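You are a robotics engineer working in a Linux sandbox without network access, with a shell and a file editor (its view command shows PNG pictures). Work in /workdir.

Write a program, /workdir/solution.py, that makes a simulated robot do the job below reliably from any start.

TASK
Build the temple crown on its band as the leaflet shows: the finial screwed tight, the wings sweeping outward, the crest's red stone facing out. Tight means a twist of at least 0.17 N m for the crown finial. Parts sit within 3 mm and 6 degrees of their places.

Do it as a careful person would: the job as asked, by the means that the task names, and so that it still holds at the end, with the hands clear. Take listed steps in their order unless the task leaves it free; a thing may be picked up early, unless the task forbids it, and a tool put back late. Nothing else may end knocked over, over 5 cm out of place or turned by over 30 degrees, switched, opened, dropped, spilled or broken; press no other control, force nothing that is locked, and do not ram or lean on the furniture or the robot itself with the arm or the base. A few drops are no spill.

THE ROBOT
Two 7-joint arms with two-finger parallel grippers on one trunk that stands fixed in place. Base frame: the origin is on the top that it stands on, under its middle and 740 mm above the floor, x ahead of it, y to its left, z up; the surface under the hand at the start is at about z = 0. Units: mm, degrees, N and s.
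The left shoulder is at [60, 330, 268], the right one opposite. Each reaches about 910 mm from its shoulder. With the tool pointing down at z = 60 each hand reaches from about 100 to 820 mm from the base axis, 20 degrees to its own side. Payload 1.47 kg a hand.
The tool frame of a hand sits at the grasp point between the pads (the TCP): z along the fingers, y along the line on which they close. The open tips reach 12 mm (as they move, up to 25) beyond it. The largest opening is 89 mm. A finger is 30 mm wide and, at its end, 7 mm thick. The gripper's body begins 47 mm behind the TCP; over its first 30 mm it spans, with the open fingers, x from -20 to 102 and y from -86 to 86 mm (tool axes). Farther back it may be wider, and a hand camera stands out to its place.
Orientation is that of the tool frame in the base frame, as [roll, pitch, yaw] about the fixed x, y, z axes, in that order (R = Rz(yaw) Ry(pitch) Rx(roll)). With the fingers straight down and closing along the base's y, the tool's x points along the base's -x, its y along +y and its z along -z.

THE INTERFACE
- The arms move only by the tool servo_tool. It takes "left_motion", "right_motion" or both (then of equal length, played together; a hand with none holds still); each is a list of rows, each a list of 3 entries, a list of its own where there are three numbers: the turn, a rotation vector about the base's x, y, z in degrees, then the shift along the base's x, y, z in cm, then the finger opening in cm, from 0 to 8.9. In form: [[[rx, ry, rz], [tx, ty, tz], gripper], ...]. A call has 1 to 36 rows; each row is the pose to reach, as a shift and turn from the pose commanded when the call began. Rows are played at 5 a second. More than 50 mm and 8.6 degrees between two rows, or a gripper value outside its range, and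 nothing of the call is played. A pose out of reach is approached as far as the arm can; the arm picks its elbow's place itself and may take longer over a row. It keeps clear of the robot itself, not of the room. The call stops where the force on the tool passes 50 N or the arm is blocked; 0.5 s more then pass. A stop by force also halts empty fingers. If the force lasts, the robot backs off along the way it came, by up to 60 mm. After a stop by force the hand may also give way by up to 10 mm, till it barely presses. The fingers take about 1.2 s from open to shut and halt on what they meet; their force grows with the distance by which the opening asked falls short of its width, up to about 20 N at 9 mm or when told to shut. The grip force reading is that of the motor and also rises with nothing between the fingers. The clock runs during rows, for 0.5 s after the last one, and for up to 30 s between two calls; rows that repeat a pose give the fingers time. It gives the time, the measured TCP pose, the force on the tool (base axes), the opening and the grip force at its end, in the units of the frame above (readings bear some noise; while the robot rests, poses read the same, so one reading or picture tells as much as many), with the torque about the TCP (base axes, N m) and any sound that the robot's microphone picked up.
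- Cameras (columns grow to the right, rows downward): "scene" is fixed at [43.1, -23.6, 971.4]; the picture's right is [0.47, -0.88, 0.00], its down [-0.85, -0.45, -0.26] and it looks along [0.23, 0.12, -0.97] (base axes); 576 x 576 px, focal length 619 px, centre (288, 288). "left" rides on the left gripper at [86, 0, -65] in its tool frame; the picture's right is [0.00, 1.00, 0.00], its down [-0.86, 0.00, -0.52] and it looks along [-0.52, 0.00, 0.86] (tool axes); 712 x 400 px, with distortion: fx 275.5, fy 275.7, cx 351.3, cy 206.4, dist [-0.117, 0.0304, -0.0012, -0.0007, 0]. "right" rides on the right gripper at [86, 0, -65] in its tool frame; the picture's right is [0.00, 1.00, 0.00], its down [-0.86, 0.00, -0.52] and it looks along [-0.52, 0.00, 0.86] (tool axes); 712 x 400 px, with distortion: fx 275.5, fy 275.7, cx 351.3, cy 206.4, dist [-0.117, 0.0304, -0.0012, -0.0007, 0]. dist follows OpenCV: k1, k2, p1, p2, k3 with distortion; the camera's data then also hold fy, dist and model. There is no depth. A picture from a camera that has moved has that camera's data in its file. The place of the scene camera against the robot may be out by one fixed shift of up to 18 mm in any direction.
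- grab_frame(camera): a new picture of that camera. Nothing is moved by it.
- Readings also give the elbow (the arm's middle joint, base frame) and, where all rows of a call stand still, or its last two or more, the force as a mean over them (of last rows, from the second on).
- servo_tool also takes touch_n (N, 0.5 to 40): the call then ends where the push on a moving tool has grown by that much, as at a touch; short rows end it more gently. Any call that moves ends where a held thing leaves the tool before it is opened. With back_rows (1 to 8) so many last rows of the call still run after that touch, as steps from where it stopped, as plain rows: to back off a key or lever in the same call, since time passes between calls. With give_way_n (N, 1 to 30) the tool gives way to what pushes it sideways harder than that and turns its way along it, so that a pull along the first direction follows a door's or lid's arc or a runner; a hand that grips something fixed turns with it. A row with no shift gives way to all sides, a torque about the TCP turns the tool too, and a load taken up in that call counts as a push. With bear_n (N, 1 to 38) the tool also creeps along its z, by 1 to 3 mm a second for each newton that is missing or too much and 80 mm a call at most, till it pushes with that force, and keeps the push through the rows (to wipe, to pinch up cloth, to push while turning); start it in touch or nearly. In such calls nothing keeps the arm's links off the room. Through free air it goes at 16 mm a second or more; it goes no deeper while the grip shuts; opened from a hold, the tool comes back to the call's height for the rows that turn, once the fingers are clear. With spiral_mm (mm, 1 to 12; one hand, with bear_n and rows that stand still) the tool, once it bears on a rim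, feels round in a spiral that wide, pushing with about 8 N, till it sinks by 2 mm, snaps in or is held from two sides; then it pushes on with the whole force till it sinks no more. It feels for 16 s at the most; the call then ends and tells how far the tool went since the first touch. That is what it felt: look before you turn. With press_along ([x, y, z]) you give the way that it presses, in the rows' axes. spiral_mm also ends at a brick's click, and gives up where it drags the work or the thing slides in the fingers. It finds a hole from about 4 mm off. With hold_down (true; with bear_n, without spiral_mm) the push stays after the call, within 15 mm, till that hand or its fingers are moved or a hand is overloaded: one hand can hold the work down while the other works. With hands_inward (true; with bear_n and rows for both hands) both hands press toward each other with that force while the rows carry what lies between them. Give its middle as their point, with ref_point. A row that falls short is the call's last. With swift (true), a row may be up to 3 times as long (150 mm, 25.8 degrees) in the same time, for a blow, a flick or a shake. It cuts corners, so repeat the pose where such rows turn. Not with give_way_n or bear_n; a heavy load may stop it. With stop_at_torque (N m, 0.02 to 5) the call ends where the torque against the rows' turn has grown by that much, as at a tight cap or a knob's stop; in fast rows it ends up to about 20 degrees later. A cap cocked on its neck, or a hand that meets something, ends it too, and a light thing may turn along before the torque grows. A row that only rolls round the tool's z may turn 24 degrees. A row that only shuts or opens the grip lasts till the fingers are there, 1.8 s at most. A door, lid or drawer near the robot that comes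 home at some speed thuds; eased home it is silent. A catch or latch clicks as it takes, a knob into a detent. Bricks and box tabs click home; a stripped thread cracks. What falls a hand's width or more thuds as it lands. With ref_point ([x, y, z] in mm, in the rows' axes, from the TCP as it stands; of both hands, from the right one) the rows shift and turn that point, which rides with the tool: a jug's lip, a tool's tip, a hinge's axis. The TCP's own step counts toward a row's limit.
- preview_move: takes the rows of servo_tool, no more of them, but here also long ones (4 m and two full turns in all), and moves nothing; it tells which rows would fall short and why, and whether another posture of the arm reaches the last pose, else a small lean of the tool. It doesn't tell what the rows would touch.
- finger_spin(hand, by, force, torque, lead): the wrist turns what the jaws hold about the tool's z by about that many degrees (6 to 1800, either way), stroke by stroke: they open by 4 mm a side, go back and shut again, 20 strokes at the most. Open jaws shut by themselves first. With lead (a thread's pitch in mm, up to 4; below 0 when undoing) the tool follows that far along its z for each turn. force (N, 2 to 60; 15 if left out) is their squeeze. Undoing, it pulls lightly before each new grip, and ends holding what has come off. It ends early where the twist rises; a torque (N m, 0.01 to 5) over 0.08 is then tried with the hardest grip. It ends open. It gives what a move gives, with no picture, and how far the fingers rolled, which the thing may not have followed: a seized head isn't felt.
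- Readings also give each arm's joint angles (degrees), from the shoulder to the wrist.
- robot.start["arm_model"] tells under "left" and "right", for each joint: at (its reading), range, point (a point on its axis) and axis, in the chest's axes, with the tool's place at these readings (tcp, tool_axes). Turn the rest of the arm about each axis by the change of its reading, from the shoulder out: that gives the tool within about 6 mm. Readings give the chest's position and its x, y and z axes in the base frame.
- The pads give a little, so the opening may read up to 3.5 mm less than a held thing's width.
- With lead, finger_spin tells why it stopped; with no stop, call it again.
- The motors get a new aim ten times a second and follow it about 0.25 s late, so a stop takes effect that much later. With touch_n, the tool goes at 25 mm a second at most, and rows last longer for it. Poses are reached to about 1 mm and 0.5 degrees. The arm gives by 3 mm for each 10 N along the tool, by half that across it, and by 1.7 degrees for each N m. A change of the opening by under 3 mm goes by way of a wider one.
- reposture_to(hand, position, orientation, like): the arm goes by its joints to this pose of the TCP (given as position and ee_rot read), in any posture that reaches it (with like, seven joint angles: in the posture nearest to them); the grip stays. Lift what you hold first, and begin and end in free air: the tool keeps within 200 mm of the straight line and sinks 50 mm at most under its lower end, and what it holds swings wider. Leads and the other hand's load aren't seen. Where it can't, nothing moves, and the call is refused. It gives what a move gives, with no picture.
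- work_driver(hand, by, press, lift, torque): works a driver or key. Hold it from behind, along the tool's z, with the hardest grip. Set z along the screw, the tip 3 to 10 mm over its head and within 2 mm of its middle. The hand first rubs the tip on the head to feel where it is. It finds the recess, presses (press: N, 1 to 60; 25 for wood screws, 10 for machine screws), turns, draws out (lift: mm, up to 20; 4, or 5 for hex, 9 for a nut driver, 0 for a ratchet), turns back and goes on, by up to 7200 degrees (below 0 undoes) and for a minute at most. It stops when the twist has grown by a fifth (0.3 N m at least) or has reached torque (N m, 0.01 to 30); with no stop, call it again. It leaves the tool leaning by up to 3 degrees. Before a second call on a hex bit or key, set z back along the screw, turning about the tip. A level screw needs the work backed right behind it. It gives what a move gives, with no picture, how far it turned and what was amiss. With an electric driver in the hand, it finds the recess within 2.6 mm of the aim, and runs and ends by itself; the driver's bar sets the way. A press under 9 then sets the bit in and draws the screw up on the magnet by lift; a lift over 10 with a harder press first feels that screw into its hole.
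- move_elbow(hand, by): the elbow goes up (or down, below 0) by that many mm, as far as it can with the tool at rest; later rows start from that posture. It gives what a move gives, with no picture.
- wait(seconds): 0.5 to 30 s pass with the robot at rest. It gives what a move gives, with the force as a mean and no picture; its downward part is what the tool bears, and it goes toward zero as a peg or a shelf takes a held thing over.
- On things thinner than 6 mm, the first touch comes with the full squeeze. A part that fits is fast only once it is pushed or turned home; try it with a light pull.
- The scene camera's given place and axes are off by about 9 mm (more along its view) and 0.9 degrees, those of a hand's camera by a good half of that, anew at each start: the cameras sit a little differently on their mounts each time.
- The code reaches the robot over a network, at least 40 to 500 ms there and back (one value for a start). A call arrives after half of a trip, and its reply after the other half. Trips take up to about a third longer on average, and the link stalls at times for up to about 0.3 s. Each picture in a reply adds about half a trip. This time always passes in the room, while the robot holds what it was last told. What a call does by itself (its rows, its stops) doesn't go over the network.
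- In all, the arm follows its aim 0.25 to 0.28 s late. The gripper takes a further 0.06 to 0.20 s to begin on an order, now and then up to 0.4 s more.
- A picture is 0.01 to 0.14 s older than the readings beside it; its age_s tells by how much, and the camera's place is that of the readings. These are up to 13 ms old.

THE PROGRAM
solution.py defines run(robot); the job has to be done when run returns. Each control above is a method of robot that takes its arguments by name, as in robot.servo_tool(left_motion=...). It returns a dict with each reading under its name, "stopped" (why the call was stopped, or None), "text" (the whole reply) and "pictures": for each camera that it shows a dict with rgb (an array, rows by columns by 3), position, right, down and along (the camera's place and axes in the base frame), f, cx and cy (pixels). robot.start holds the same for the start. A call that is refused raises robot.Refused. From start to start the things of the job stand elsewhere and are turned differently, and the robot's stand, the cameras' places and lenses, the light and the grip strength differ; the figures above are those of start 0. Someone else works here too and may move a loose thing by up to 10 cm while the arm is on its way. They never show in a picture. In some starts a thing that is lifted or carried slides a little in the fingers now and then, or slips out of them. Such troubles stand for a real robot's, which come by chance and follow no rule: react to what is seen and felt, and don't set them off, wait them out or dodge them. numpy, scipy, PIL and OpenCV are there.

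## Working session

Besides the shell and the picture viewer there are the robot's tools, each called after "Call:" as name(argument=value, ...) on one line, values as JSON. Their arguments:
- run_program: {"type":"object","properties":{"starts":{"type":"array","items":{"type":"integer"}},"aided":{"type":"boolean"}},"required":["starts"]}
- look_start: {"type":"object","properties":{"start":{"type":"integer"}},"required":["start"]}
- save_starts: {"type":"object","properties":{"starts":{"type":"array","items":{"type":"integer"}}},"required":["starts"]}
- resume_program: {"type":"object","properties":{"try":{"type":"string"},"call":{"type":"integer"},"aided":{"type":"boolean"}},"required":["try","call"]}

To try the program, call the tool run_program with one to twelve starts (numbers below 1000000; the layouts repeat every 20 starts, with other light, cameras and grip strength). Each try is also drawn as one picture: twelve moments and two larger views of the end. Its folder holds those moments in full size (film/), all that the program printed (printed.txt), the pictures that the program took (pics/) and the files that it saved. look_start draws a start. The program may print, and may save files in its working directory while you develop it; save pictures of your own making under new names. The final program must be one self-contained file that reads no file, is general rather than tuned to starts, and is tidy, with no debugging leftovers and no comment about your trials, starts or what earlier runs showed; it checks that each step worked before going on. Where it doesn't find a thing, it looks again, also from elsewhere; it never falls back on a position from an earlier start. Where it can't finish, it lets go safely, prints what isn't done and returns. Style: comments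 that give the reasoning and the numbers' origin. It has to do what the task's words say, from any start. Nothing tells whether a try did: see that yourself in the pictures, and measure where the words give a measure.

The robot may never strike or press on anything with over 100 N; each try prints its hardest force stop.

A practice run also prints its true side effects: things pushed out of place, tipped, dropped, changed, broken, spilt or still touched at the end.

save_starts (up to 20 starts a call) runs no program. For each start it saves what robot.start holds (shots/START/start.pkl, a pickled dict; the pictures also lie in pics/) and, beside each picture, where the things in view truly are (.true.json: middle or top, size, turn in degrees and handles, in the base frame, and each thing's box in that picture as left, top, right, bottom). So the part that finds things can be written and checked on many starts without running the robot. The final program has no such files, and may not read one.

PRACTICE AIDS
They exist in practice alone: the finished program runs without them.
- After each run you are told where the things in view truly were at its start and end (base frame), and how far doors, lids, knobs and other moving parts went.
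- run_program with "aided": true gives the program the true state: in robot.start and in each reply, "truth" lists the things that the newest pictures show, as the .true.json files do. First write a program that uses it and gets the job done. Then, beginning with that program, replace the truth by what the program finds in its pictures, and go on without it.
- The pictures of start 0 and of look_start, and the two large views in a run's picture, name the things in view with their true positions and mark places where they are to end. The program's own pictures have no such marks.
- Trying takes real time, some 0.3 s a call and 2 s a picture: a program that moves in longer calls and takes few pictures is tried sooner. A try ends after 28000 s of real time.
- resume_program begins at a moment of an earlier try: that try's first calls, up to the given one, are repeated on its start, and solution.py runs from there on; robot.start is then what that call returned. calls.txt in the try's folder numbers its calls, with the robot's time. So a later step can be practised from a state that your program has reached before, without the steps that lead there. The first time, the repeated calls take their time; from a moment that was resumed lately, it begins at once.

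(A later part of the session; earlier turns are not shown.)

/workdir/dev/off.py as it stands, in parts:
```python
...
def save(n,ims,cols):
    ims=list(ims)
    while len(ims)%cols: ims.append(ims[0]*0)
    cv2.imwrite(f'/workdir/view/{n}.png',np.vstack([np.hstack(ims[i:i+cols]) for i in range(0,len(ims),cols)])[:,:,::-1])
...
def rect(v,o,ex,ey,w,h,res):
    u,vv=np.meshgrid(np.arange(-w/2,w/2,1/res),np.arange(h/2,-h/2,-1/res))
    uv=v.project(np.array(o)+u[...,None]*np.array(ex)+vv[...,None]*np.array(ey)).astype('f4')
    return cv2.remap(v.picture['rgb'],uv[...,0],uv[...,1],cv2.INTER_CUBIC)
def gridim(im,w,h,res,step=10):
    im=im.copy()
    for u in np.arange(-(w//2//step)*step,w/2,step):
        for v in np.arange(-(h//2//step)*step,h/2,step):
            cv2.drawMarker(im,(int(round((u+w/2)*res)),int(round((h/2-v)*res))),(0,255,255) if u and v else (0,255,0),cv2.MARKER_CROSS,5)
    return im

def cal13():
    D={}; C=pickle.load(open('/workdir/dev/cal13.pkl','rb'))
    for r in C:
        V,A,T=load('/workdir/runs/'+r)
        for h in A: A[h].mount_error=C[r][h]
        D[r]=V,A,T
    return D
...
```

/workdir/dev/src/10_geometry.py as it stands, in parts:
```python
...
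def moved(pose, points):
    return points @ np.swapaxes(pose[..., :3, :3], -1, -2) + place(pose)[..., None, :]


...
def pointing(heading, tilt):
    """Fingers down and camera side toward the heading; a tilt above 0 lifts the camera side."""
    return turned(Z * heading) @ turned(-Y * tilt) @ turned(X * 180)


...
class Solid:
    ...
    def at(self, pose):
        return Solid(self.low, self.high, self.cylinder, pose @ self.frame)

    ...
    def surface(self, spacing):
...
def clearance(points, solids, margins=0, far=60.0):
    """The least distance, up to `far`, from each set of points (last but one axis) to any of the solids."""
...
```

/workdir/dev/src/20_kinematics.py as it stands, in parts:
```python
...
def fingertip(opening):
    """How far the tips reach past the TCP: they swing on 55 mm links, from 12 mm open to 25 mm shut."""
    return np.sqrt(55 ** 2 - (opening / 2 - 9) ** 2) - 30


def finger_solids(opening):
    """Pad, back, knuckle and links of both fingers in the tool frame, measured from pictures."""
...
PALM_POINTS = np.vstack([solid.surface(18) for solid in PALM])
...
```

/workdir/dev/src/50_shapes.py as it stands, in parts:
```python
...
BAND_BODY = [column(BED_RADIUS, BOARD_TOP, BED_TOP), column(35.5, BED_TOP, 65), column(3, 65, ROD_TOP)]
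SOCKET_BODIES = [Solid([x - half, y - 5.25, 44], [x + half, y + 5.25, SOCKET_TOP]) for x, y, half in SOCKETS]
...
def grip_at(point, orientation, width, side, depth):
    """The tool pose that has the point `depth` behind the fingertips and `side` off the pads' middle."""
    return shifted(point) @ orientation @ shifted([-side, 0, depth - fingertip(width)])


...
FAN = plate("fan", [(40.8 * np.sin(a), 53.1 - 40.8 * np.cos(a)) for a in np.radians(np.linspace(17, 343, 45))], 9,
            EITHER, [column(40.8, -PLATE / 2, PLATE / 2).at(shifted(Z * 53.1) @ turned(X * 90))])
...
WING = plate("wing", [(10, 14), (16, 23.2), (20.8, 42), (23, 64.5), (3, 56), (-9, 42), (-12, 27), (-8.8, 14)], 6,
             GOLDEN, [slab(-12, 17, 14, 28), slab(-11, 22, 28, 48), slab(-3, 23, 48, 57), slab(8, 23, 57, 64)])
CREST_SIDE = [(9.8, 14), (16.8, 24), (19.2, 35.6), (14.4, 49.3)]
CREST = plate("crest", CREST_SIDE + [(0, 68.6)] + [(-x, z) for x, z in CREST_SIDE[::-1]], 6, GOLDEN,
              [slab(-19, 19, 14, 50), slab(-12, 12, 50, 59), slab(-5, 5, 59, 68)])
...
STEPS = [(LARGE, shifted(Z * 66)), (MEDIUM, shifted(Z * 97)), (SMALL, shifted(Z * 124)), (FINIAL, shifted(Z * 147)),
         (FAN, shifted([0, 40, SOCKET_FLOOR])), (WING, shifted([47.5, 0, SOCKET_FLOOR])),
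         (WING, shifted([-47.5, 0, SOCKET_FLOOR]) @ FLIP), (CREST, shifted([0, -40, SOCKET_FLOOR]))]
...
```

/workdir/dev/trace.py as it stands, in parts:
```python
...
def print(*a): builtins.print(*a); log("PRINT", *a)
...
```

```bash
cd /workdir; cat dev/src/70_* ; cat dev/p1.py; cat dev/trace.py
```

```text
# --------------------------------------------------------------------------- what is on the table

FOUND = 0.42  # the share of a thing's edges that has to show: 0.5 to 0.8 do on the thing itself, under 0.4 elsewhere
ROUND_DOUBT, PLATE_DOUBT, BAND_DOUBT = (3, 3, 3, 10, 10, 0), (3, 3, 2, 4, 4, 5), (3, 3, 0, 0, 0, 3)


class Table:
    """Where the board, the band and the parts are, as the hand cameras have last shown them."""

    def __init__(self, arms):
        self.arms = arms
        self.board = self.band = None
        self.mounted = []  # the steps that are done
        self.loose = []  # the other parts, as far as they were found
        self.holders = []  # (part, pose) of each plate that was seen standing in its holder
        self.surveys = 0

    def surroundings(self):
        return [solid.at(self.board.pose) for solid in SURROUNDINGS] if self.board else []

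    def solids(self, without=None):
        """Everything that a hand has to keep off."""
        return (self.surroundings() + [HOLDER.at(pose) for _, pose in self.holders]
                + [solid for thing in [self.band] + self.loose if thing is not without for solid in thing.solids()])

    def park(self):
        for arm in self.arms:
            arm.park(self.surroundings())

    def views_from(self, arm, aims):
        """Pictures for aims of (target, heading, tilt, distance). The other arm makes way first."""
        arm.partner.park(self.surroundings())
        views = [arm.look_at(np.array(target, float), *way, self.surroundings()) for target, *way in aims]
        return [view for view in views if view]

    def overviews(self):
        """Each arm looks over its half of the table, and at every new survey from a little elsewhere."""
        turn = (0, 30, -30)[self.surveys % 3]
        self.surveys += 1
        return [view for arm in self.arms for view in self.views_from(arm, [
            ([x, y * arm.outward, 0], turn - heading * arm.outward, tilt, 360)
            for x, y, heading, tilt in ((290, 290, 0, 25), (290, 70, 0, 25), (240, 150, 130, 10))])]

    def orbit(self, arm, turns):
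        """Pictures from round the band; the turns count from the far side as the arm's shoulder sees it."""
        target = place(self.band.pose) * [1, 1, 0] + Z * 70
        distance = 235 + 40 * any(part is FINIAL for part, _ in self.mounted)
        beyond = heading_of(target - arm.shoulder)
        return self.views_from(arm, [(target, beyond + turn, -5, distance) for turn in turns])

    def survey(self):
        """Finds everything afresh."""
        views = self.overviews()
        if self.band is None or not self.refit_band(views):
            self.band = None
            views += self.find_band(views)
        else:
            views += self.orbit(self.nearest_arm(place(self.band.pose)), (-110, 0, 110))
        # From above the plates are seen edge-on; their faces show from before and behind the board.
        middle = moved(self.board.pose, np.array([-45, -200, 45]))[0]
        views += self.views_from(self.nearest_arm(middle), [(middle, 0, -15, 270), (middle, 165, -10, 250)])
        self.park()
        self.find_parts(views)

    def nearest_arm(self, point):
        return min(self.arms, key=lambda arm: np.linalg.norm(arm.shoulder - point))

    def find_band(self, overviews):
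        """Finds board and band and, by them, how the cameras really sit on the hands. Returns the new pictures."""

        def roughly(shape, middles, half, step):
            # Until the cameras are calibrated their pictures disagree by several pixels, so each stands alone.
            found = max((search(shape, [(spread(shifted(middle), grid(half, half, step)), [view]) for middle in middles],
                                (5, 5, 10, 0, 0, 1), tries=2) for view in overviews), key=lambda thing: thing.support)
            if found.support < FOUND:
                raise Trouble(f"the {shape.name} is not to be seen")
            return Thing(shape, shifted(place(found.pose) * [1, 1, 0]), (15, 15, 0, 0, 0, 1))

        self.board = board = roughly(BOARD, grid(40, 240, 40).reshape(-1, 3) + X * 320, 20, 4)
        self.band = roughly(band_shape(self.mounted, False), grid(180, 300, 60).reshape(-1, 3) + place(board.pose), 30, 3)
        orbits = [view for arm in self.arms[::-1] for view in self.orbit(arm, (-140, -70, 0, 70, 140))]
        views, band, self.band = overviews + orbits, self.band, None
        fit([band, board], views, (24, 16, 12, 8, 5, 3, 2), calibrate=self.arms)
        shape = band_shape(self.mounted)
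        band = search(shape, [(pose[None], orbits[::2]) for pose in band.pose @ all_round(120)], BAND_DOUBT, tries=2)
        # The sockets look nearly the same after half a turn; the stone on the crest's socket tells the front.
        side = stone_side(band.pose, SOCKET_STONE, orbits, band.solids())
        band = Thing(shape, band.pose @ FLIP if side < 0 else band.pose, BAND_DOUBT)
        fit([band, board], views, (3, 2, 1.5, 1.5), calibrate=self.arms)
        if band.support < FOUND or abs(side) < 0.05:
            raise Trouble("the band does not show clearly")
        self.band = band
        return orbits

    def refit_band(self, views, others=()):
        """Follows a small shift of the band. False if it is no longer there."""
        band = Thing(band_shape(self.mounted), self.band.pose, BAND_DOUBT)
        fit([band], views, (5, 3, 2, 1.5), others=others)
        if band.support > FOUND:
            self.band = band
        return band.support > FOUND

    def rested(self, part, posture, spots):
        """The part's poses with its middle over the spots, let down on the table, the board or the band's bed."""
        points = moved(posture, part.points - part.middle)
        points = points[points[:, 2] < points[:, 2].min() + BOARD_TOP]
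        under = spots.reshape(-1, 1, 3) + points
        ground = BOARD_TOP * np.all(np.abs(moved(inverse(self.board.pose), under)[..., :2]) < BOARD_HALF, axis=-1)
        ground[np.linalg.norm((under - place(self.band.pose))[..., :2], axis=-1) < BED_RADIUS] = BED_TOP
        poses = spread(posture @ shifted(-part.middle), spots * [1, 1, 0])
        poses[:, 2, 3] += (ground - points[:, 2]).max(axis=1)
        return poses

    def find_parts(self, views):
        """Looks for every part that is not on the band yet, first resting in the usual ways, then in any."""
        missing = [part for part, _ in STEPS[len(self.mounted):]]
        self.loose = []
        if thing := self.find_at_seat(views):
            self.loose.append(thing)
            missing.pop(0)
        area = moved(self.board.pose, grid(240, 350, 2.5) + [-25, 0, 25])
        spots = busy_spots([view for view in views if place(view.camera)[2] > 300], area, 50)
        for rank in (0, 1):
            for part in list(missing):
                others = [solid for thing in [self.band] + self.loose for solid in thing.solids()]
                guesses = []
                for spot in spots:
                    if clearance(spot[None, None] + Z * 10, others + STAND)[0] > 0:
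                        near = best_views(views, spot + Z * 12, others, 5)
                        guesses += [(self.rested(part, posture, grid(24, 24, 3) + spot), near)
                                    for posture in part.postures[rank]]
                thing = search(part, guesses, PLATE_DOUBT if part.flat else ROUND_DOUBT, others, tries=6)
                if thing.support > FOUND + 0.1 * (rank == 0) and self.accept(thing, views, others):
                    missing.remove(part)

    def accept(self, thing, views, others):
        """Takes a find into the list, unless it is a known thing again or a crest whose stone cannot be told."""
        part = thing.shape
        if clearance(moved(thing.pose, part.middle)[None], others)[0] < 3:
            return False
        if part is CREST:
            side = stone_side(thing.pose, CREST_STONE, views, others)
            if abs(side) < 0.02:
                return False
            thing.pose = thing.pose @ FLIP if side < 0 else thing.pose
        self.loose.append(thing)
        if part.flat and thing.pose[2, 2] > 0.95 and all(apart(thing.pose, pose)[0] > 20 for _, pose in self.holders):
            self.holders.append((part, thing.pose))
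        return True

    def find_at_seat(self, views):
        """The part of the next step if it is on the band at or a little above its seat, else None."""
        part, seat = STEPS[len(self.mounted)]
        others = [solid for solid in self.band.solids() if solid.half[0] > 3]  # the rod is inside the part
        poses = spread(self.band.pose @ seat, np.outer(np.arange(0, 12, 1.5), Z))
        near = best_views(views, moved(poses[0], part.middle)[0] + Z * 20, [], 6)
        thing = search(part, [(poses, near)], (1, 1, 3, 3, 3, 3 * part.flat), others)
        return thing if thing.support > FOUND else None

    def free_spots(self):
        """The three roomiest places on the board, well apart."""
        spots = moved(self.board.pose, grid(100, 260, 20).reshape(-1, 3) + Z * (BOARD_TOP + 15))
        solids = self.solids()[len(SURROUNDINGS):]
        room, chosen = clearance(spots[:, None], solids, far=120.0), []
        for _ in range(3):
            chosen.append(spots[np.argmax(room)])
            room[np.linalg.norm(spots - chosen[-1], axis=1) < 80] = 0
        return np.array(chosen)

exec(open('/workdir/dev/off.py').read())
import json
NAMES={'large crown tier':LARGE,'medium crown tier':MEDIUM,'small crown tier':SMALL,'crown finial':FINIAL,'round crown fan':FAN,'crown wing':WING,'leaf crest':CREST}
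class R: pass
def truth(k):
    T={}
    for f in glob.glob(f'shots/{k}/**/*scene*.true.json',recursive=True):
        j=json.load(open(f)); j=j if isinstance(j,list) else j.get('things') or j.get('truth')
        for t in j: T.setdefault(t['name'],[]).append(t)
    return T
def setup(k,bandpose=None):
    r=R(); r.start=pickle.load(open(f'shots/{k}/start.pkl','rb')); b=Builder(r); T=truth(k); tb=b.table
    for a in b.arms:
        g=shifted(a.shoulder*[1,1,0]+[150,360*a.outward,290])@pointing(30*a.outward,0)
        a.reply=dict(a.reply); a.reply[a.side+'_position']=place(g); a.reply[a.side+'_ee_rot']=Rotation.from_matrix(g[:3,:3]).as_euler('xyz',degrees=True); a.reply[a.side+'_joint angles']=a.chain.solve(g[None])[0][0]
    t=T['bedded crown band'][0]; tb.band=Thing(BAND,shifted([*t['centre'][:2],0])@turned(Z*t['yaw']) if bandpose is None else bandpose); tb.board=Thing(BOARD,shifted([*T['red work board'][0]['centre'][:2],0]))
    for n,p in NAMES.items():
        for t in T[n]:
            P=shifted(t['centre'])@turned(-Y*t.get('tilt',0))@turned(Z*t['yaw']*p.flat)@shifted(-p.middle)
            tb.loose.append(Thing(p,P))
            if p.flat: tb.holders.append((p,P))
    return b
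def simulate(b,steps=range(8)):
    tb=b.table; out=''
    for i,(part,seat) in enumerate(STEPS):
        t0=time.time(); p=None
        if i in steps:
          p=b.plan(part,tb.band.pose@raised(seat,7.5*(part is FINIAL))@part.spins)
          if p is None: out+=' | NONE '+part.name
          else:
            arm,th,spin,g=p; k=[np.allclose(g,x) for x in part.grips].index(True); T=th.pose@spin@g
            m1=arm.merit(T[None],hand_points(part.approach,part.width),tb.solids(without=th))[0]; m2=arm.merit(tb.band.pose@raised(seat,7.5*(part is FINIAL))@part.spins@g,hand_points(part.width,part.release),tb.solids(without=th)).max()
            out+=' | %s%s t%+.0f %.0f/%.0f %.0fs'%(arm.side[0],'(%.0f,%.0f)'%tuple(moved(g,Z*(fingertip(4)-12))[0][::2]) if part.flat else '',np.degrees(np.arctan2(g[2,0],-g[2,2])),m1,m2,time.time()-t0)
        tb.loose.remove(p[1] if p else [t for t in tb.loose if t.shape is part][0]); tb.mounted.append((part,seat)); tb.band.shape=band_shape(tb.mounted)
    return out
if __name__=='__main__':
    for k in range(int(sys.argv[1]),20,2): print('%2d'%k,simulate(setup(k)),flush=True)


# ---- dev tracing
import pickle, builtins, time, traceback
np.set_printoptions(precision=1, suppress=True, linewidth=220)
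_LOG = open("log.txt", "w"); _S = dict(truth={}, n=0, clock=0, views=[])
def log(*a): builtins.print("%3d %5.0f %4.0f" % (_S['n'], _S['clock'], time.process_time()), *a, file=_LOG, flush=True)
def print(*a): builtins.print(*a); log("PRINT", *a)
_N = {'large tier': 'large crown tier', 'medium tier': 'medium crown tier', 'small tier': 'small crown tier', 'finial': 'crown finial', 'fan': 'round crown fan', 'wing': 'crown wing', 'crest': 'leaf crest', 'band': 'bedded crown band'}
def _desc(t):
    c = moved(t.pose, t.shape.middle if t.shape.name != 'band' else Z * 85)[0]; s = "%s %s tilt %.0f yaw %.0f sup %.2f" % (t.shape.name, c, angle_between(t.pose[:3, 2], Z), heading_of(t.pose[:3, 0]), t.support)
    tr = _S['truth'].get(_N.get(t.shape.name))
    if tr:
        q = min(tr, key=lambda q: np.linalg.norm(q['centre'] - c)); s += " | err %s true tilt %s yaw %s" % (c - q['centre'], q.get('tilt', 0), q['yaw'])
    return s
def _wrap(cls, name, after=None, before=None):
    f = getattr(cls, name)
    def g(self, *a, **k):
        if before: before(self, *a, **k)
        try: r = f(self, *a, **k)
        except Trouble as e:
            if not getattr(e, 'said', 0): e.said = 1; log("TROUBLE in", name, e)
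            raise
        if after: after(self, r, *a, **k)
        return r
    setattr(cls, name, g)
class _Robot:
    def __init__(s, r): s.r = r; s.start = r.start; s.Refused = r.Refused; s.note(r.start)
    def note(s, rep):
        T = {}
        for t in rep.get('truth') or []: T.setdefault(t['name'], []).append(t)
        _S['truth'].update(T); _S['clock'] = rep.get('clock', _S['clock'])
    def __getattr__(s, name):
        def f(**k):
            rep = getattr(s.r, name)(**k); _S['n'] += 1; s.note(rep); tx = rep['text']
            opts = {a: b for a, b in k.items() if 'motion' not in a}
            if name != 'grab_frame':
                h = k.get('hand') or ('left' if 'left_motion' in k else 'right')
                extra = [l for l in tx.splitlines() if not l.startswith(('left_', 'right_', 'clock', 'chest', 'truth')) and l.strip()]
                if rep['stopped'] or name == 'finger_spin' or 'spiral_mm' in k or any(w in tx for w in ('reach', 'sound', 'heard', 'short')):
                    log("   ", name, h, opts, np.array(rep[h + '_position']), 'w', rep[h + '_width'], 'F', rep[h + '_contact_force'], '|', ' / '.join(extra)[:420])
            return rep
        return f
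def _keep(arm, v):
    if v is not None and not hasattr(v, 'k'):
        v.k = len(_S['views']); _S['views'].append(dict({k: x for k, x in v.picture.items() if k != 'rgb'}, jpg=cv2.imencode('.png', v.picture['rgb'])[1], side=arm.side, tool=v.tool, width=arm.width, hiders=[(s.low, s.high, s.cylinder, s.frame) for s in v.hiders], n=_S['n'], truth=dict(_S['truth'])))
_wrap(Arm, 'look', _keep)
_wrap(Arm, 'look_at', lambda s, r, *a: r is None and log('no view', s.side, a[:4]))
_wrap(Arm, 'travel', None)
_wrap(Table, 'find_band', lambda s, r, v: log(_desc(s.band), 'board', place(s.board.pose), '%.2f' % s.board.support, [np.r_[place(a.mount_error), turn_of(a.mount_error)] for a in s.arms]))
_wrap(Table, 'find_parts', lambda s, r, v: [log('  found', _desc(t)) for t in s.loose], lambda s, v: log('find_parts views', [x.k for x in v]))
_wrap(Table, 'refit_band', lambda s, r, v, *a: log('  refit', r, [x.k for x in v], _desc(s.band)))
_wrap(Table, 'find_at_seat', lambda s, r, v: log('  at seat', r and (_desc(r), 'off', place(inverse(s.band.pose @ STEPS[len(s.mounted)][1]) @ r.pose))))
def _plan(s, r, part, goals):
    if r is None: return log('PLAN none', part.name)
    arm, t, spin, g = r; T = t.pose @ spin @ g
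    log('PLAN', part.name, arm.side, 'grip', place(g), 'z', g[:3, 2].round(2).tolist(), 'x', g[:3, 0].round(2).tolist(), 'tool', place(T), 'heading %.0f' % heading_of(T[:3, 0]), arm.chain.solve(T[None])[0][0].round())
_wrap(Builder, 'plan', _plan)
_wrap(Builder, 'pick', lambda s, r, arm, *a: log('  picked w', arm.width, 'view', len(_S['views']) - 1))
def _mh(s, r, arm, v):
    d = arm.held @ inverse(_S['held']); t = Thing(arm.part, arm.pose @ arm.held); t.support = _S['last'].support
    log('  held view', v.k, 'foot moved', place(arm.held) - place(_S['held']), 'turn', turn_of(d), _desc(t))
_wrap(Builder, 'measure_hold', _mh, lambda s, arm, v: _S.update(held=arm.held.copy()))
_search = search
def search(*a, **k): _S['last'] = r = _search(*a, **k); return r
_fit = fit
def fit(things, views, *a, **k):
    _fit(things, views, *a, **k)
    if traceback.extract_stack(limit=2)[0].name == 'pick': log('  hover', _desc(things[0]))
_wrap(Builder, 'insert', lambda s, r, arm, tool, depth: log('  inserted off', place(arm.pose) - place(tool), 'F', arm.reading('contact_force'), arm.reading('joint angles').round()))
for _n in ('seat', 'show', 'choose', 'tighten', 'put_down', 'turn_over', 'check_seat', 'step'): _wrap(Builder, _n)
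_run = run
def run(robot):
    _init = Builder.__init__
    def init(s, r): _init(s, r); _S['b'] = s
    Builder.__init__ = init
    try: _run(_Robot(robot))
    except Exception: log(traceback.format_exc()); raise
    finally:
        b = _S['b']; pickle.dump(dict(views=_S['views'], mounts={a.side: a.mount_error for a in b.arms}, band=b.table.band and b.table.band.pose, board=b.table.board and b.table.board.pose), open('trace.pkl', 'wb')); log('END')
```

```bash
cd /workdir; cat dev/src/80_*; cat dev/off.py
```

```text
# --------------------------------------------------------------------------- the job

TRIES = 6  # for each step
TIGHT = 0.25  # N m: the 0.17 asked for, and a margin for the wrist sensor's noise of about 0.05


class Builder:
    """Carries the parts to their seats."""

    def __init__(self, robot):
        self.arms = left, right = Arm(robot, "left"), Arm(robot, "right")
        left.partner, right.partner = right, left
        self.table = Table((right, left))

    def plan(self, part, goals):
        """The arm, the loose thing, the spin and the grip that suit both picking it up and one of the goals."""
        plans = []
        for arm, thing in itertools.product(self.arms, [thing for thing in self.table.loose if thing.shape is part]):
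            solids = self.table.solids(without=thing)
            picks = thing.pose @ part.spins[None] @ part.grips[:, None]
            # The hand comes straight down, so the fingers must point downward and be level with each other.
            usable = (picks[..., 2, 2] < -0.45) & (np.abs(picks[..., 2, 1]) < 0.25)
            at_pick = np.full(usable.shape, -np.inf)
            at_pick[usable] = arm.merit(picks[usable], hand_points(part.approach, part.width), solids)
            places = goals[None] @ part.grips[:, None]
            usable = np.isfinite(at_pick.max(axis=1))[:, None] & (places[..., 2, 2] < 0.1)
            at_goal = np.full(usable.shape, -np.inf)
            at_goal[usable] = arm.merit(places[usable], hand_points(part.width, part.release), solids)
            scores = at_pick.max(axis=1) + at_goal.max(axis=1) - part.costs
            best = np.argmax(scores)
            plans.append((scores[best], (arm, thing, part.spins[np.argmax(at_pick[best])], part.grips[best])))
        if not plans:
            raise Trouble(f"the {part.name} is not to be seen")
        score, plan = max(plans, key=lambda plan: plan[0])
        return plan if np.isfinite(score) else None

    def pick(self, arm, thing, spin, grip):
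        part, table = thing.shape, self.table
        top = moved(thing.pose, part.points)[:, 2].max()
        tool = thing.pose @ spin @ grip
        lift = top + 20 - moved(tool, hand_points(part.width))[:, 2].min()
        arm.travel(raised(tool, lift), table.surroundings())
        # It may have been moved since it was last seen.
        seen = Thing(part, thing.pose, (2, 2, 0.5, 1, 1, 2 * part.flat))
        fit([seen], [arm.look()], (4, 3, 2, 1.5), others=table.band.solids()[:2])
        if seen.support < (0.25 if part.flat else FOUND):
            raise Trouble(f"the {part.name} is no longer where it was")
        tool = seen.pose @ spin @ grip
        arm.set_opening(part.approach)
        arm.settle(raised(tool, lift))
        arm.glide(raised(tool, 4), 10, touch_n=6)
        if not arm.stopped:
            arm.settle(raised(tool, 2))
            arm.glide(tool, touch_n=6)
        if place(arm.pose)[2] > place(tool)[2] + 3:
            raise Trouble(f"the hand met something on its way down to the {part.name}")
        arm.part, arm.held = part, inverse(arm.pose) @ seen.pose @ spin
        arm.held[1, 3] = 0  # the fingers centre it
        arm.set_opening(0)
        table.loose.remove(thing)
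        if not arm.holds():
            arm.part = None
            arm.set_opening(part.approach)
            raise Trouble(f"the fingers did not close properly on the {part.name}")
        arm.glide(raised(arm.pose, 25), 6)
        if arm.stopped or not arm.holds():
            raise Trouble(f"the {part.name} did not come up with the hand")

    def measure_hold(self, arm, view):
        """Finds the part between the fingers. It can only have slid and swivelled in the plane of the pads."""
        part, tool = arm.part, arm.pose
        pads = tool @ shifted(Z * (fingertip(part.width) - 10))
        slides = grid(10, 10, 2)[..., [0, 2, 1]] @ tool[:3, :3].T
        guesses = [(spread(nudged(tool @ arm.held, pads, np.r_[0, 0, 0, Y * swivel]), slides), [view])
                   for swivel in range(-24, 25, 6)]
        seen = search(part, guesses, (3, 0.3, 3, 0.5, 5, 0.5), axes=pads)
        if seen.support < 0.3:
            raise Trouble(f"the {part.name} does not show clearly in the hand")
        arm.held = inverse(tool) @ seen.pose

    def choose(self, arm, goals):
        """Which of the goals the hand can best bring its part to."""
        part = arm.part
        # The fingers may come to rest on something a little before the part does.
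        merits = np.max([arm.merit(raised(goals @ inverse(arm.held), early), hand_points(part.width, part.release),
                                   self.table.solids()) - early for early in (0, 3)], axis=0)
        if not np.isfinite(merits.max()):
            raise Trouble(f"there is no room for the hand as it holds the {part.name}")
        return np.argmax(merits)

    def show(self, arm):
        """A hand's own camera sees a held plate only edge-on, so the other hand's camera looks at its face."""
        around = self.table.surroundings()
        poses = np.array([shifted([330, y * arm.outward, 230]) @ turned(Z * yaw)
                          for y in (60, 0, 120) for yaw in (0, 180, 25, -25, 155, 205)])
        merits = arm.merit(poses @ inverse(arm.held), hand_points(PLATE), around) - np.arange(len(poses)) / 10
        arm.travel(poses[np.argmax(merits)] @ inverse(arm.held), around)
        pose = arm.pose @ arm.held
        face = pose[:3, 1] * np.sign(pose[1, 1]) * arm.partner.outward
        view = arm.partner.look_at(moved(pose, Z * 25)[0], heading_of(face), -45, 200, around)
        if view is None:
            raise Trouble("the other hand cannot look at the plate")
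        self.measure_hold(arm, view)
        arm.partner.park(around)

    def insert(self, arm, tool, depth):
        """Lowers the part to the tool pose by touch. For the last `depth` mm it runs in a slot or on the rod."""
        part = arm.part

        def height():
            return place(arm.pose)[2] - place(tool)[2]

        arm.glide(raised(tool, depth + 4), 10, touch_n=5)
        if arm.stopped:
            raise Trouble(f"the {part.name} met something above its place")
        arm.settle(raised(tool, depth + 3))
        arm.glide(raised(tool, max(depth - 8, -2)), 2, touch_n=4)
        if depth and height() > depth - 2.2 and arm.holds():
            arm.rows(still(0, 2), bear_n=8, spiral_mm=3, press_along=[0, 0, -1])
            if height() > depth - 2.8:
                raise Trouble(f"the {part.name} did not go in")
        if depth > 8 and height() > 0.5:
            arm.glide(raised(arm.pose, -height() - 3), 5, touch_n=8)
        # A tier that the fingers keep just off its seat slides down the rod by itself.
        if height() > (3 if part.flat else 10) or not arm.holds():
            raise Trouble(f"the {part.name} did not go all the way down")

    def release(self, arm):
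        part, arm.part = arm.part, None
        arm.set_opening(part.release)
        arm.glide(raised(arm.pose, 30), 10, touch_n=8)

    def seat(self, arm, seat):
        """Brings the held part to its seat on the band."""
        part, table = arm.part, self.table
        seats = raised(seat, THREAD_LENGTH * (part is FINIAL)) @ part.spins
        depth = (SOCKET_TOP if part.flat else ROD_TOP) - seats[0, 2, 3]
        for tries_left in (2, 1, 0):
            try:
                if part.flat:
                    self.show(arm)
                goal = seats[self.choose(arm, table.band.pose @ seats)]
                arm.travel(raised(table.band.pose @ goal @ inverse(arm.held), depth + 25), table.surroundings())
                view = arm.look()
                if not part.flat:
                    self.measure_hold(arm, view)
                    self.choose(arm, table.band.pose @ goal[None])
                if not table.refit_band([view], arm.load_solids()):
                    table.band_lost = True
                    raise Trouble("the band is no longer where it was")
                self.insert(arm, table.band.pose @ goal @ inverse(arm.held), depth)
                return self.release(arm)
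            except Trouble:
                if not tries_left or not arm.holds():
                    raise

    def rests(self, part, postures):
        """Poses in which the part could be left on a free stretch of the board."""
        spots = self.table.free_spots()
        return np.vstack([self.table.rested(part, posture, spots) for posture in postures])

    def put_down(self, arm, goals, depth=0):
        tool = goals[self.choose(arm, goals)] @ inverse(arm.held)
        arm.travel(raised(tool, depth + 25), self.table.surroundings())
        self.insert(arm, tool, depth)
        self.release(arm)

    def tighten(self):
        """Screws the finial down from straight above, with the fingers centred on the rod."""
        table = self.table
        finial = next(thing for thing in table.loose if thing.shape is FINIAL)
        start = raised(table.band.pose, place(finial.pose)[2])
        tools = start @ all_round(24, FINIAL.grips[0])
        points, solids = hand_points(FINIAL.approach), table.solids(without=finial)
        table.park()
        # The wrist needs room to roll both ways.
        merits = [arm.merit(tools, points, solids) - np.abs(arm.chain.solve(tools)[0][:, 6]) / 30 for arm in self.arms]
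        which, best = np.unravel_index(np.argmax(merits), np.shape(merits))
        arm, tool = self.arms[which], tools[best]
        arm.travel(raised(tool, 60), table.surroundings())
        if not table.refit_band([arm.look()], finial.solids()):
            raise Trouble("the band is no longer where it was")
        tool[:2, 3] = place(table.band.pose)[:2]
        arm.set_opening(FINIAL.approach)
        arm.glide(raised(tool, 3), 10, touch_n=5)
        if arm.stopped:
            raise Trouble("the hand met something on its way down to the finial")
        arm.settle(tool)
        for _ in range(6):  # one call gives 20 strokes, which is about a third of the thread
            arm.call("finger_spin", hand=arm.side, by=1800, force=15, torque=TIGHT, lead=THREAD_PITCH)
            if arm.stopped:
                break
        tight = "torque asked for" in str(arm.stopped)
        arm.set_opening(FINIAL.approach)
        arm.glide(raised(arm.pose, 45), 10, touch_n=8)
        if not tight:
            raise Trouble("the finial did not come tight")
        return arm

    def check_seat(self, arm):
        """Looks at the part just put on the band, and lists it as loose there."""
        table = self.table
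        part, _ = STEPS[len(table.mounted)]
        views = table.orbit(arm, (-110, 0, 110))
        thing = table.find_at_seat(views) if table.refit_band(views) else None
        if thing is None:
            raise Trouble(f"the {part.name} is not to be seen on the band")
        table.loose = [other for other in table.loose if apart(other.pose, thing.pose)[0] > 15] + [thing]

    def seated(self, part, seat, above=0):
        """The loose thing that is within 2.5 mm and 5 degrees of the seat, or up to so much higher; else None."""
        for thing in self.table.loose:
            offset = inverse(self.table.band.pose @ seat) @ thing.pose
            distance = np.linalg.norm(place(offset) - Z * np.clip(offset[2, 3], 0, above))
            angle = np.linalg.norm(turn_of(offset)) if part.flat else angle_between(offset[:3, 2], Z)
            if thing.shape is part and distance < 2.5 and angle < 5:
                return thing
        return None

    def step(self, part, seat):
        """One try at a step, from what the table was last seen to hold."""
        table, loose_by = self.table, (THREAD_LENGTH + 1) * (part is FINIAL)
        if not self.seated(part, seat, loose_by):
            table.park()
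            plan = self.plan(part, table.band.pose @ raised(seat, loose_by) @ part.spins)
            if plan is None:
                return self.turn_over(part)
            self.pick(*plan)
            self.seat(plan[0], seat)
            self.check_seat(plan[0])
        if part is FINIAL and self.seated(part, seat, loose_by):
            self.check_seat(self.tighten())
        thing = self.seated(part, seat)
        if thing is None:
            raise Trouble(f"the {part.name} is not at its place")
        table.loose.remove(thing)
        table.mounted.append((part, seat))
        table.band.shape = band_shape(table.mounted)

    def turn_over(self, part):
        """No one grip takes the part from where it is to its seat, so it is put down in a better way first."""
        for postures in (all_round(12), all_round(12, turned(Y * 90))):
            goals = raised(self.rests(part, postures), 3)
            if plan := self.plan(part, goals):
                self.pick(*plan)
                self.put_down(plan[0], goals)
                raise Trouble(f"the {part.name} had to be put down for a new grip")
        raise Trouble(f"no hand can get at the {part.name}")

    def clear_hands(self):
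        """Puts down whatever is still held, and parks both arms."""
        for arm in self.arms:
            if arm.holds():
                part = arm.part
                if part.flat:
                    self.show(arm)
                    taken = [thing.pose for thing in self.table.loose]
                    goals = [pose for kind, pose in self.table.holders
                             if kind is part and all(apart(pose, other)[0] > 20 for other in taken)]
                    self.put_down(arm, np.array(goals), 13)
                else:
                    self.put_down(arm, self.rests(part, [*all_round(12), *all_round(12, turned(Y * 90))]))
            arm.part = None
        for arm in self.arms:
            arm.park(self.table.surroundings())
            arm.set_opening(FULL_OPENING)

    def build(self):
        known = False
        for part, seat in STEPS:
            for tries_left in range(TRIES - 1, -1, -1):
                try:
                    if not known:
                        self.clear_hands()
                        self.table.survey()
                    self.step(part, seat)
                    known = True
                    break
                except Trouble as trouble:
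                    known = False
                    print(f"{part.name}: {trouble}")
                    if not tries_left:
                        return


def run(robot):
    builder = Builder(robot)
    builder.build()
    builder.clear_hands()
    left = [part.name for part, _ in STEPS[len(builder.table.mounted):]]
    print("Not done: " + ", ".join(left) if left else "The crown is built.")
# offline helpers
import pickle,glob,time,sys
for f in sorted(glob.glob('/workdir/dev/src/[1-9]*.py')): exec(compile(open(f).read(),f,'exec'))
np.set_printoptions(precision=2,suppress=True,linewidth=200)
class FA:
    def __init__(s,side): s.side=side; s.mount_error=np.eye(4)
def mkview(p,a,tool,w): return View(p,a,tool,[s.at(tool) for s in PALM[:2]+finger_solids(w)])
def load(run):
    d=pickle.load(open(run+'/data.pkl','rb')); A={h:FA(h) for h in('left','right')}
    V=[mkview(p,A[p['side']],shifted(-p.get('bias',np.zeros(3)))@p['tool'],p['width']) for p in d['views']]
    T={}
    for t in d['truth']: T.setdefault(t['name'],[]).append(t)
    for n,t in d['start'].items():
        if len(T.get(n,[]))<len(t): T[n]=t
    return V,A,T
def draw(v,things,box=None,sc=3,reach=2,others=(),size=None):
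    im=cv2.resize(v.picture['rgb'],None,fx=sc,fy=sc,interpolation=cv2.INTER_CUBIC)
    for t in things:
        P,r,o,f=match_edges(t,v,reach,others)
        for u,oo,ff in zip(v.project(P),o,f):
            c=(0,255,0) if ff>.3 and abs(oo)<.7 else (255,255,0) if ff>.3 else (0,128,255)
            cv2.circle(im,tuple(((u+.5)*sc*16-8).astype(int)),14,c,-1,cv2.LINE_AA,4)
    if box is not None:
        c,half=box; u=v.project(np.array(c,float)); d=np.linalg.norm(c-place(v.camera)); h=int(half*275/d*sc)
        im=cv2.getRectSubPix(im,(2*h,2*h),tuple(((u+.5)*sc).astype(float)))
        im=cv2.resize(im,(size or 400,)*2,interpolation=cv2.INTER_AREA if 2*h>(size or 400) else cv2.INTER_CUBIC)
    return im[::-1,::-1]
def save(n,ims,cols):
    ims=list(ims)
    while len(ims)%cols: ims.append(ims[0]*0)
    cv2.imwrite(f'/workdir/view/{n}.png',np.vstack([np.hstack(ims[i:i+cols]) for i in range(0,len(ims),cols)])[:,:,::-1])
RUNS=[r for r in sorted(glob.glob('/workdir/runs/01[01]_start*')) if not r.endswith('t5')]
def cal(a): return np.r_[place(a.mount_error),turn_of(a.mount_error)]

def calibrated(run):
    V,A,T=load(run); t=T['bedded crown band'][0]; b=T['red work board'][0]
    band=Thing(BAND,shifted([*t['centre'][:2],0])@turned(Z*t['yaw']),(3,3,0,0,0,3)); board=Thing(BOARD,shifted([*b['centre'][:2],0]),(3,3,0,0,0,1))
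    fit([band,board],V,(12,8,5,3,2,1.5,1.5),list(A.values())); return V,A,T,band,board
def old(run,name,A):
    p=pickle.load(open(f'/workdir/runs/{run}/{name}.pkl','rb'))
    if 'tools' in p:
        Ts={}
        for h,(t,R) in p['tools'].items(): M=shifted(t); M[:3,:3]=R; Ts[h]=M
        h=min(Ts,key=lambda h:np.linalg.norm(place(Ts[h]@CAMERA_MOUNT)-p['position'])); v=mkview(p,A[h],Ts[h],p['widths'][h]); v.tools=Ts; return v
    C=shifted(p['position']); C[:3,:3]=Rotation.from_matrix(np.array([p['right'],p['down'],p['along']]).T).as_matrix()
    return lambda h: mkview(p,A[h],C@inverse(CAMERA_MOUNT),89)
def rect(v,o,ex,ey,w,h,res):
    u,vv=np.meshgrid(np.arange(-w/2,w/2,1/res),np.arange(h/2,-h/2,-1/res))
    uv=v.project(np.array(o)+u[...,None]*np.array(ex)+vv[...,None]*np.array(ey)).astype('f4')
    return cv2.remap(v.picture['rgb'],uv[...,0],uv[...,1],cv2.INTER_CUBIC)
def gridim(im,w,h,res,step=10):
    im=im.copy()
    for u in np.arange(-(w//2//step)*step,w/2,step):
        for v in np.arange(-(h//2//step)*step,h/2,step):
            cv2.drawMarker(im,(int(round((u+w/2)*res)),int(round((h/2-v)*res))),(0,255,255) if u and v else (0,255,0),cv2.MARKER_CROSS,5)
    return im

def cal13():
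    D={}; C=pickle.load(open('/workdir/dev/cal13.pkl','rb'))
    for r in C:
        V,A,T=load('/workdir/runs/'+r)
        for h in A: A[h].mount_error=C[r][h]
        D[r]=V,A,T
    return D
BAND=band_shape([]); ROUND_BAND=band_shape([],False)
```

```bash
cd /workdir; ls runs/009_start*/ | head -50; cat > /tmp/f1.py <<'E'
exec(open('/workdir/dev/off.py').read())
D=cal13(); r=list(D)[0]; V,A,T=D[r]
v=V[0]; R=v.tool[:3,:3]
ims=[]
for x in (16,8):
    im=rect(v,moved(v.tool,np.array([x,55,-25.]))[0],R[:,1],R[:,2],80,100,7); ims.append(gridim(im,80,100,7))
save('f1',ims,2)
E
python3 /tmp/f1.py
```

```text
calls.txt
crest_done.pkl
crest_done.png
crest_grip.pkl
crest_grip.png
crest_in.pkl
crest_in.png
crest_near.pkl
crest_near.png
crest_over.pkl
crest_over.png
crest_pre.pkl
crest_pre.png
crest_shown.pkl
crest_shown.png
crest_side.pkl
crest_side.png
crest_up.pkl
crest_up.png
fan_done.pkl
fan_done.png
fan_grip.pkl
fan_grip.png
fan_in.pkl
fan_in.png
fan_near.pkl
fan_near.png
fan_over.pkl
fan_over.png
fan_pre.pkl
fan_pre.png
fan_shown.pkl
fan_shown.png
fan_side.pkl
fan_side.png
fan_up.pkl
fan_up.png
film
film.png
pics
printed.txt
solution.py
wingA_done.pkl
wingA_done.png
wingA_grip.pkl
wingA_grip.png
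wingA_in.pkl
wingA_in.png
wingA_near.pkl
wingA_near.png
```

View /workdir/view/f1.png

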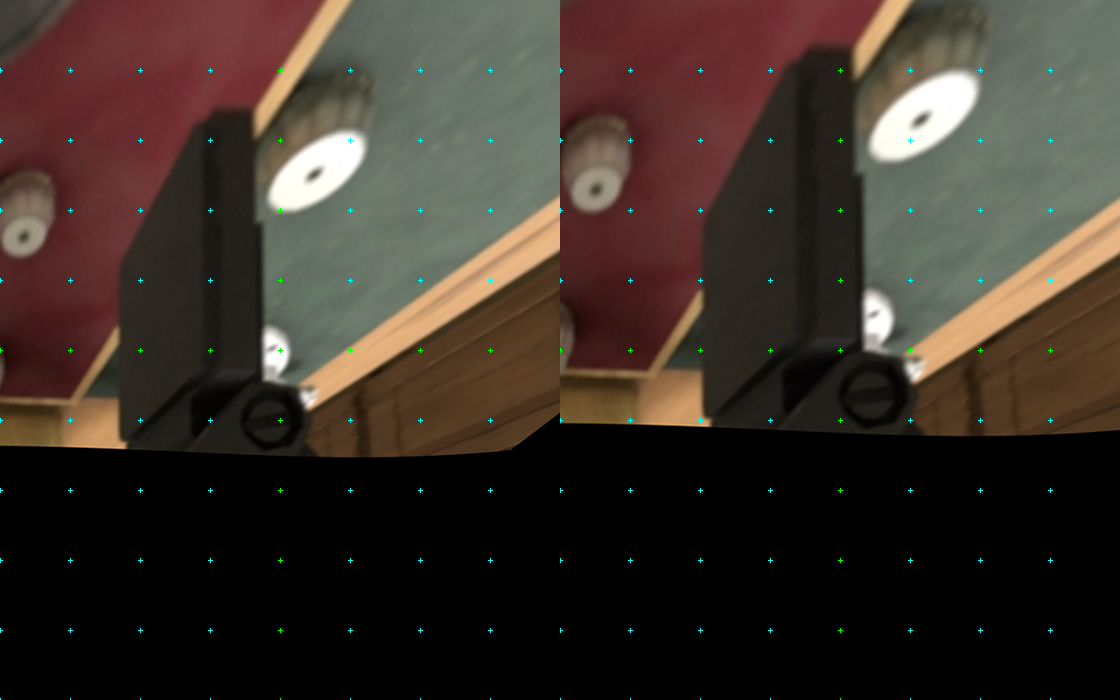

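```bash
cd /workdir; ls runs | tr '\n' ' '; cat > /tmp/f2.py <<'E'
exec(open('/workdir/dev/off.py').read())
d=glob.glob('/workdir/runs/009_start*')[0]
ims=[cv2.imread(d+'/'+n+'.png')[::-1,::-1,::-1] for n in ('crest_shown','crest_side','wingA_shown','wingA_side')]
ims=[(255*(im/255.)**0.55).astype('u1') for im in ims]
save('f1',ims,2)
E
python3 /tmp/f2.py
```

```text
002_start1 003_start0 004_start0 005_start0 006_start0 007_start0 008_start12 009_start7 010_start0 010_start15 010_start17 010_start2 011_start1 011_start10 011_start11 011_start12 011_start14 011_start18 011_start19 011_start5 011_start6 011_start8 012_start11 013_start16 013_start3 013_start7 
```

View /workdir/view/f1.png

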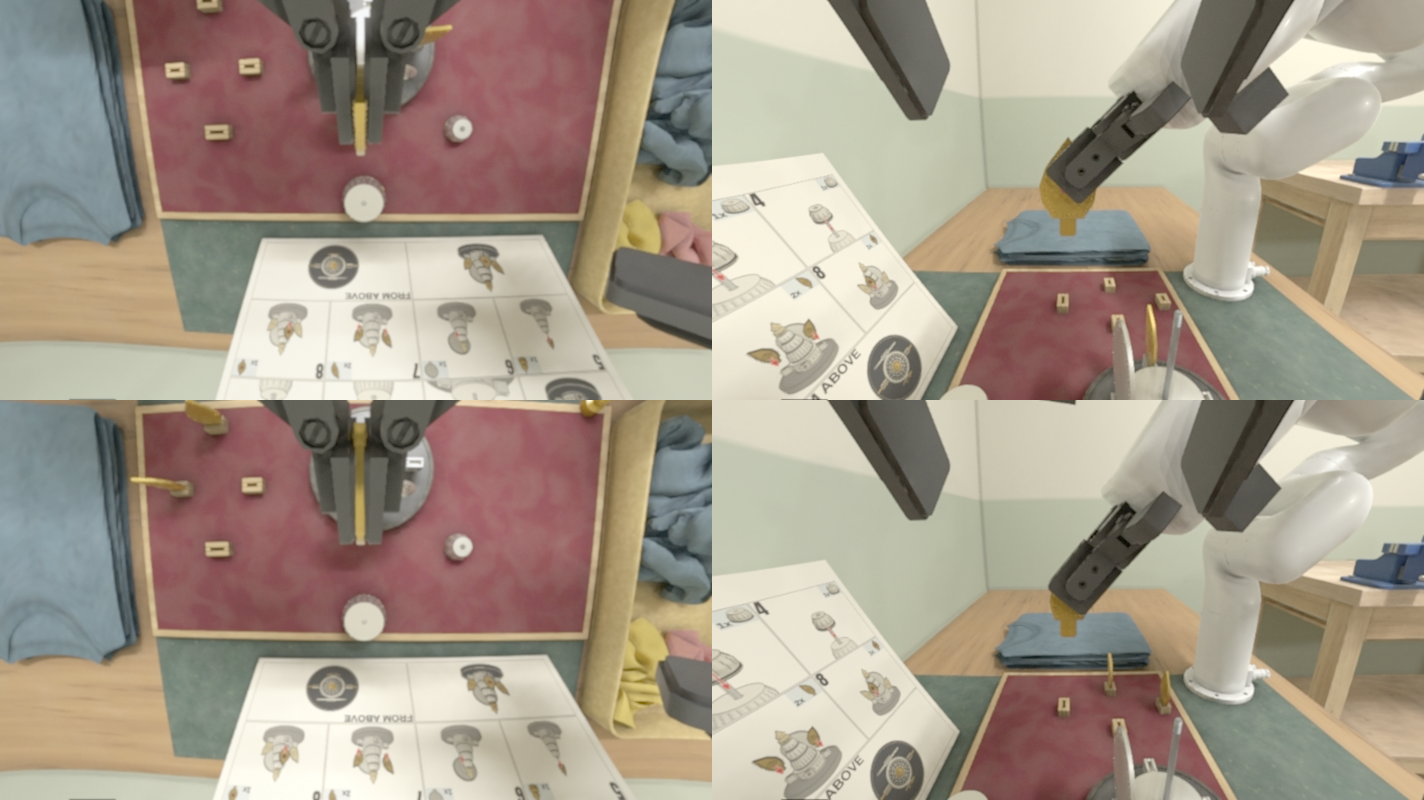

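```bash
cd /workdir; cat > /tmp/g1.py <<'E'
exec(open('/workdir/dev/off.py').read())
prof=[(35.1,33),(35.1,65),(28.2,66),(29.2,79),(26.3,90.4),(24,97),(22,97.01),(23,109.4),(20.4,117.8),(18,124),(15.8,124.01),(16.6,134.4),(13.9,141.6),(11.6,147),(12.2,147.01),(12.2,160),(7.1,163.8),(10,172),(7,177),(3.2,183),(0.6,189)]
zs=np.arange(33,189,1.); rs=np.interp(zs,[p[1] for p in prof],[p[0] for p in prof])
def tower(P):
    r=np.hypot(P[...,0],P[...,1]); m=r<60
    if not m.any(): return 30
    d=np.sqrt(np.maximum(r[m][:,None]-rs,0)**2+(P[...,2][m][:,None]-zs)**2).min(1)
    ins=r[m]-np.interp(P[...,2][m],zs,rs,right=-100)
    return np.where(ins<0,ins,d).min()
OUT={FAN:[(40.8 * np.sin(a), 53.1 - 40.8 * np.cos(a)) for a in np.radians(np.linspace(17, 343, 45))],WING:[(10, 14), (16, 23.2), (20.8, 42), (23, 64.5), (3, 56), (-9, 42), (-12, 27), (-8.8, 14)],CREST:CREST_SIDE + [(0, 68.6)] + [(-x, z) for x, z in CREST_SIDE[::-1]]}
rel=float(sys.argv[1])
pts=np.vstack([s.surface(4) for o in (4,4+rel) for s in finger_solids(o)]+[PALM_POINTS])
for i in (4,5,7):
    part,seat=STEPS[i]; others=[s.at(se) for p,se in STEPS[4:i] for s in p.solids]+SOCKET_BODIES+[BAND_BODY[0]]
    print(part.name)
    for tilt in range(-75 if part is WING else 0,76,15):
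        res=[]
        for x in range(-40,41,3):
          for z in range(24,92,3):
            tool=grip_at([x,0,z],pointing(0,tilt),4,0,0)
            pad=moved(tool,np.array([[a,0,fingertip(4)-b] for a,b in((-15,0),(15,0),(15,35),(-15,35))]))[:,::2]
            area,poly=cv2.intersectConvexConvex(np.float32(pad),cv2.convexHull(np.float32(OUT[part])))
            if not 100<area<500: continue
            P=moved(seat@tool,pts); c=min(tower(P),clearance(P[None],others)[0]); res.append((c,area,x,z))
        print(' t%3d'%tilt,' | '.join('A>%d: c%.1f (%d,%d)'%((a,)+tuple(np.array(max([r for r in res if r[1]>a]))[[0,2,3]])) for a in(100,150,200,300,400)))
E
python3 /tmp/g1.py 5
```

```text
fan
 t  0 A>100: c13.4 (-40,69) | A>150: c11.8 (-40,66) | A>200: c9.6 (-40,63) | A>300: c6.2 (35,63) | A>400: c4.0 (38,54)
 t 15 A>100: c15.3 (-40,63) | A>150: c14.9 (-40,54) | A>200: c14.9 (-40,54) | A>300: c12.7 (-37,51) | A>400: c11.1 (-34,51)
 t 30 A>100: c16.5 (-40,60) | A>150: c15.8 (-40,51) | A>200: c13.9 (-37,48) | A>300: c12.3 (-34,48) | A>400: c10.7 (-31,48)
 t 45 A>100: c17.6 (-31,72) | A>150: c16.5 (-31,69) | A>200: c15.1 (-28,69) | A>300: c13.8 (-25,69) | A>400: c11.6 (-25,63)
 t 60 A>100: c20.0 (-34,66) | A>150: c18.2 (-31,66) | A>200: c17.5 (-28,69) | A>300: c15.7 (-25,69) | A>400: c13.2 (-22,66)
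 t 75 A>100: c21.6 (-34,66) | A>150: c20.3 (-34,60) | A>200: c18.7 (-31,63) | A>300: c16.7 (-28,63) | A>400: c14.1 (-25,60)
wing
 t-75 A>100: c32.6 (14,60) | A>150: c29.7 (8,60) | A>200: c28.6 (8,57) | A>300: c25.5 (5,54) | A>400: c22.5 (2,51)
 t-60 A>100: c30.6 (14,57) | A>150: c28.1 (11,54) | A>200: c25.8 (11,51) | A>300: c22.0 (8,48) | A>400: c18.6 (2,48)
 t-45 A>100: c30.7 (20,48) | A>150: c29.3 (17,48) | A>200: c25.8 (14,45) | A>300: c23.9 (11,45) | A>400: c20.0 (8,42)
 t-30 A>100: c30.9 (23,42) | A>150: c29.1 (23,39) | A>200: c28.1 (20,42) | A>300: c23.5 (17,36) | A>400: c19.5 (14,33)
 t-15 A>100: c31.7 (26,45) | A>150: c31.5 (26,42) | A>200: c28.6 (23,42) | A>300: c24.2 (20,36) | A>400: c20.5 (17,33)
 t  0 A>100: c19.7 (29,48) | A>150: c17.1 (26,48) | A>200: c14.5 (26,42) | A>300: c10.6 (23,39) | A>400: c6.9 (20,36)
 t 15 A>100: c5.8 (26,54) | A>150: c4.2 (26,51) | A>200: c2.9 (20,51) | A>300: c0.7 (17,45) | A>400: c-0.0 (26,33)
 t 30 A>100: c-5.5 (17,57) | A>150: c-5.9 (32,48) | A>200: c-6.9 (29,48) | A>300: c-8.8 (20,42) | A>400: c-8.8 (20,42)
 t 45 A>100: c-10.2 (26,57) | A>150: c-10.2 (26,57) | A>200: c-10.2 (26,54) | A>300: c-12.3 (23,48) | A>400: c-13.5 (23,45)
 t 60 A>100: c-13.6 (29,63) | A>150: c-14.1 (29,60) | A>200: c-14.3 (32,51) | A>300: c-16.4 (32,48) | A>400: c-17.6 (32,45)
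 t 75 A>100: c-18.7 (35,63) | A>150: c-19.3 (29,63) | A>200: c-20.0 (32,60) | A>300: c-20.2 (23,57) | A>400: c-20.5 (32,48)
crest
 t  0 A>100: c-6.3 (2,57) | A>150: c-7.2 (20,39) | A>200: c-7.8 (23,30) | A>300: c-10.3 (-13,39) | A>400: c-10.4 (2,42)
 t 15 A>100: c1.3 (-16,42) | A>150: c0.1 (-13,45) | A>200: c-0.6 (-13,42) | A>300: c-4.2 (-7,45) | A>400: c-5.4 (-10,33)
 t 30 A>100: c1.1 (-13,42) | A>150: c1.1 (-13,42) | A>200: c0.2 (-10,42) | A>300: c-0.7 (-7,42) | A>400: c-1.4 (-1,45)
 t 45 A>100: c2.4 (-13,42) | A>150: c1.0 (-10,42) | A>200: c-0.1 (-10,39) | A>300: c-0.8 (-4,45) | A>400: c-2.5 (2,45)
 t 60 A>100: c0.9 (-10,48) | A>150: c0.7 (-7,48) | A>200: c-0.4 (-4,48) | A>300: c-1.3 (20,54) | A>400: c-2.2 (20,51)
 t 75 A>100: c-0.4 (2,63) | A>150: c-1.0 (5,63) | A>200: c-1.3 (8,63) | A>300: c-1.3 (20,57) | A>400: c-2.0 (23,54)
```

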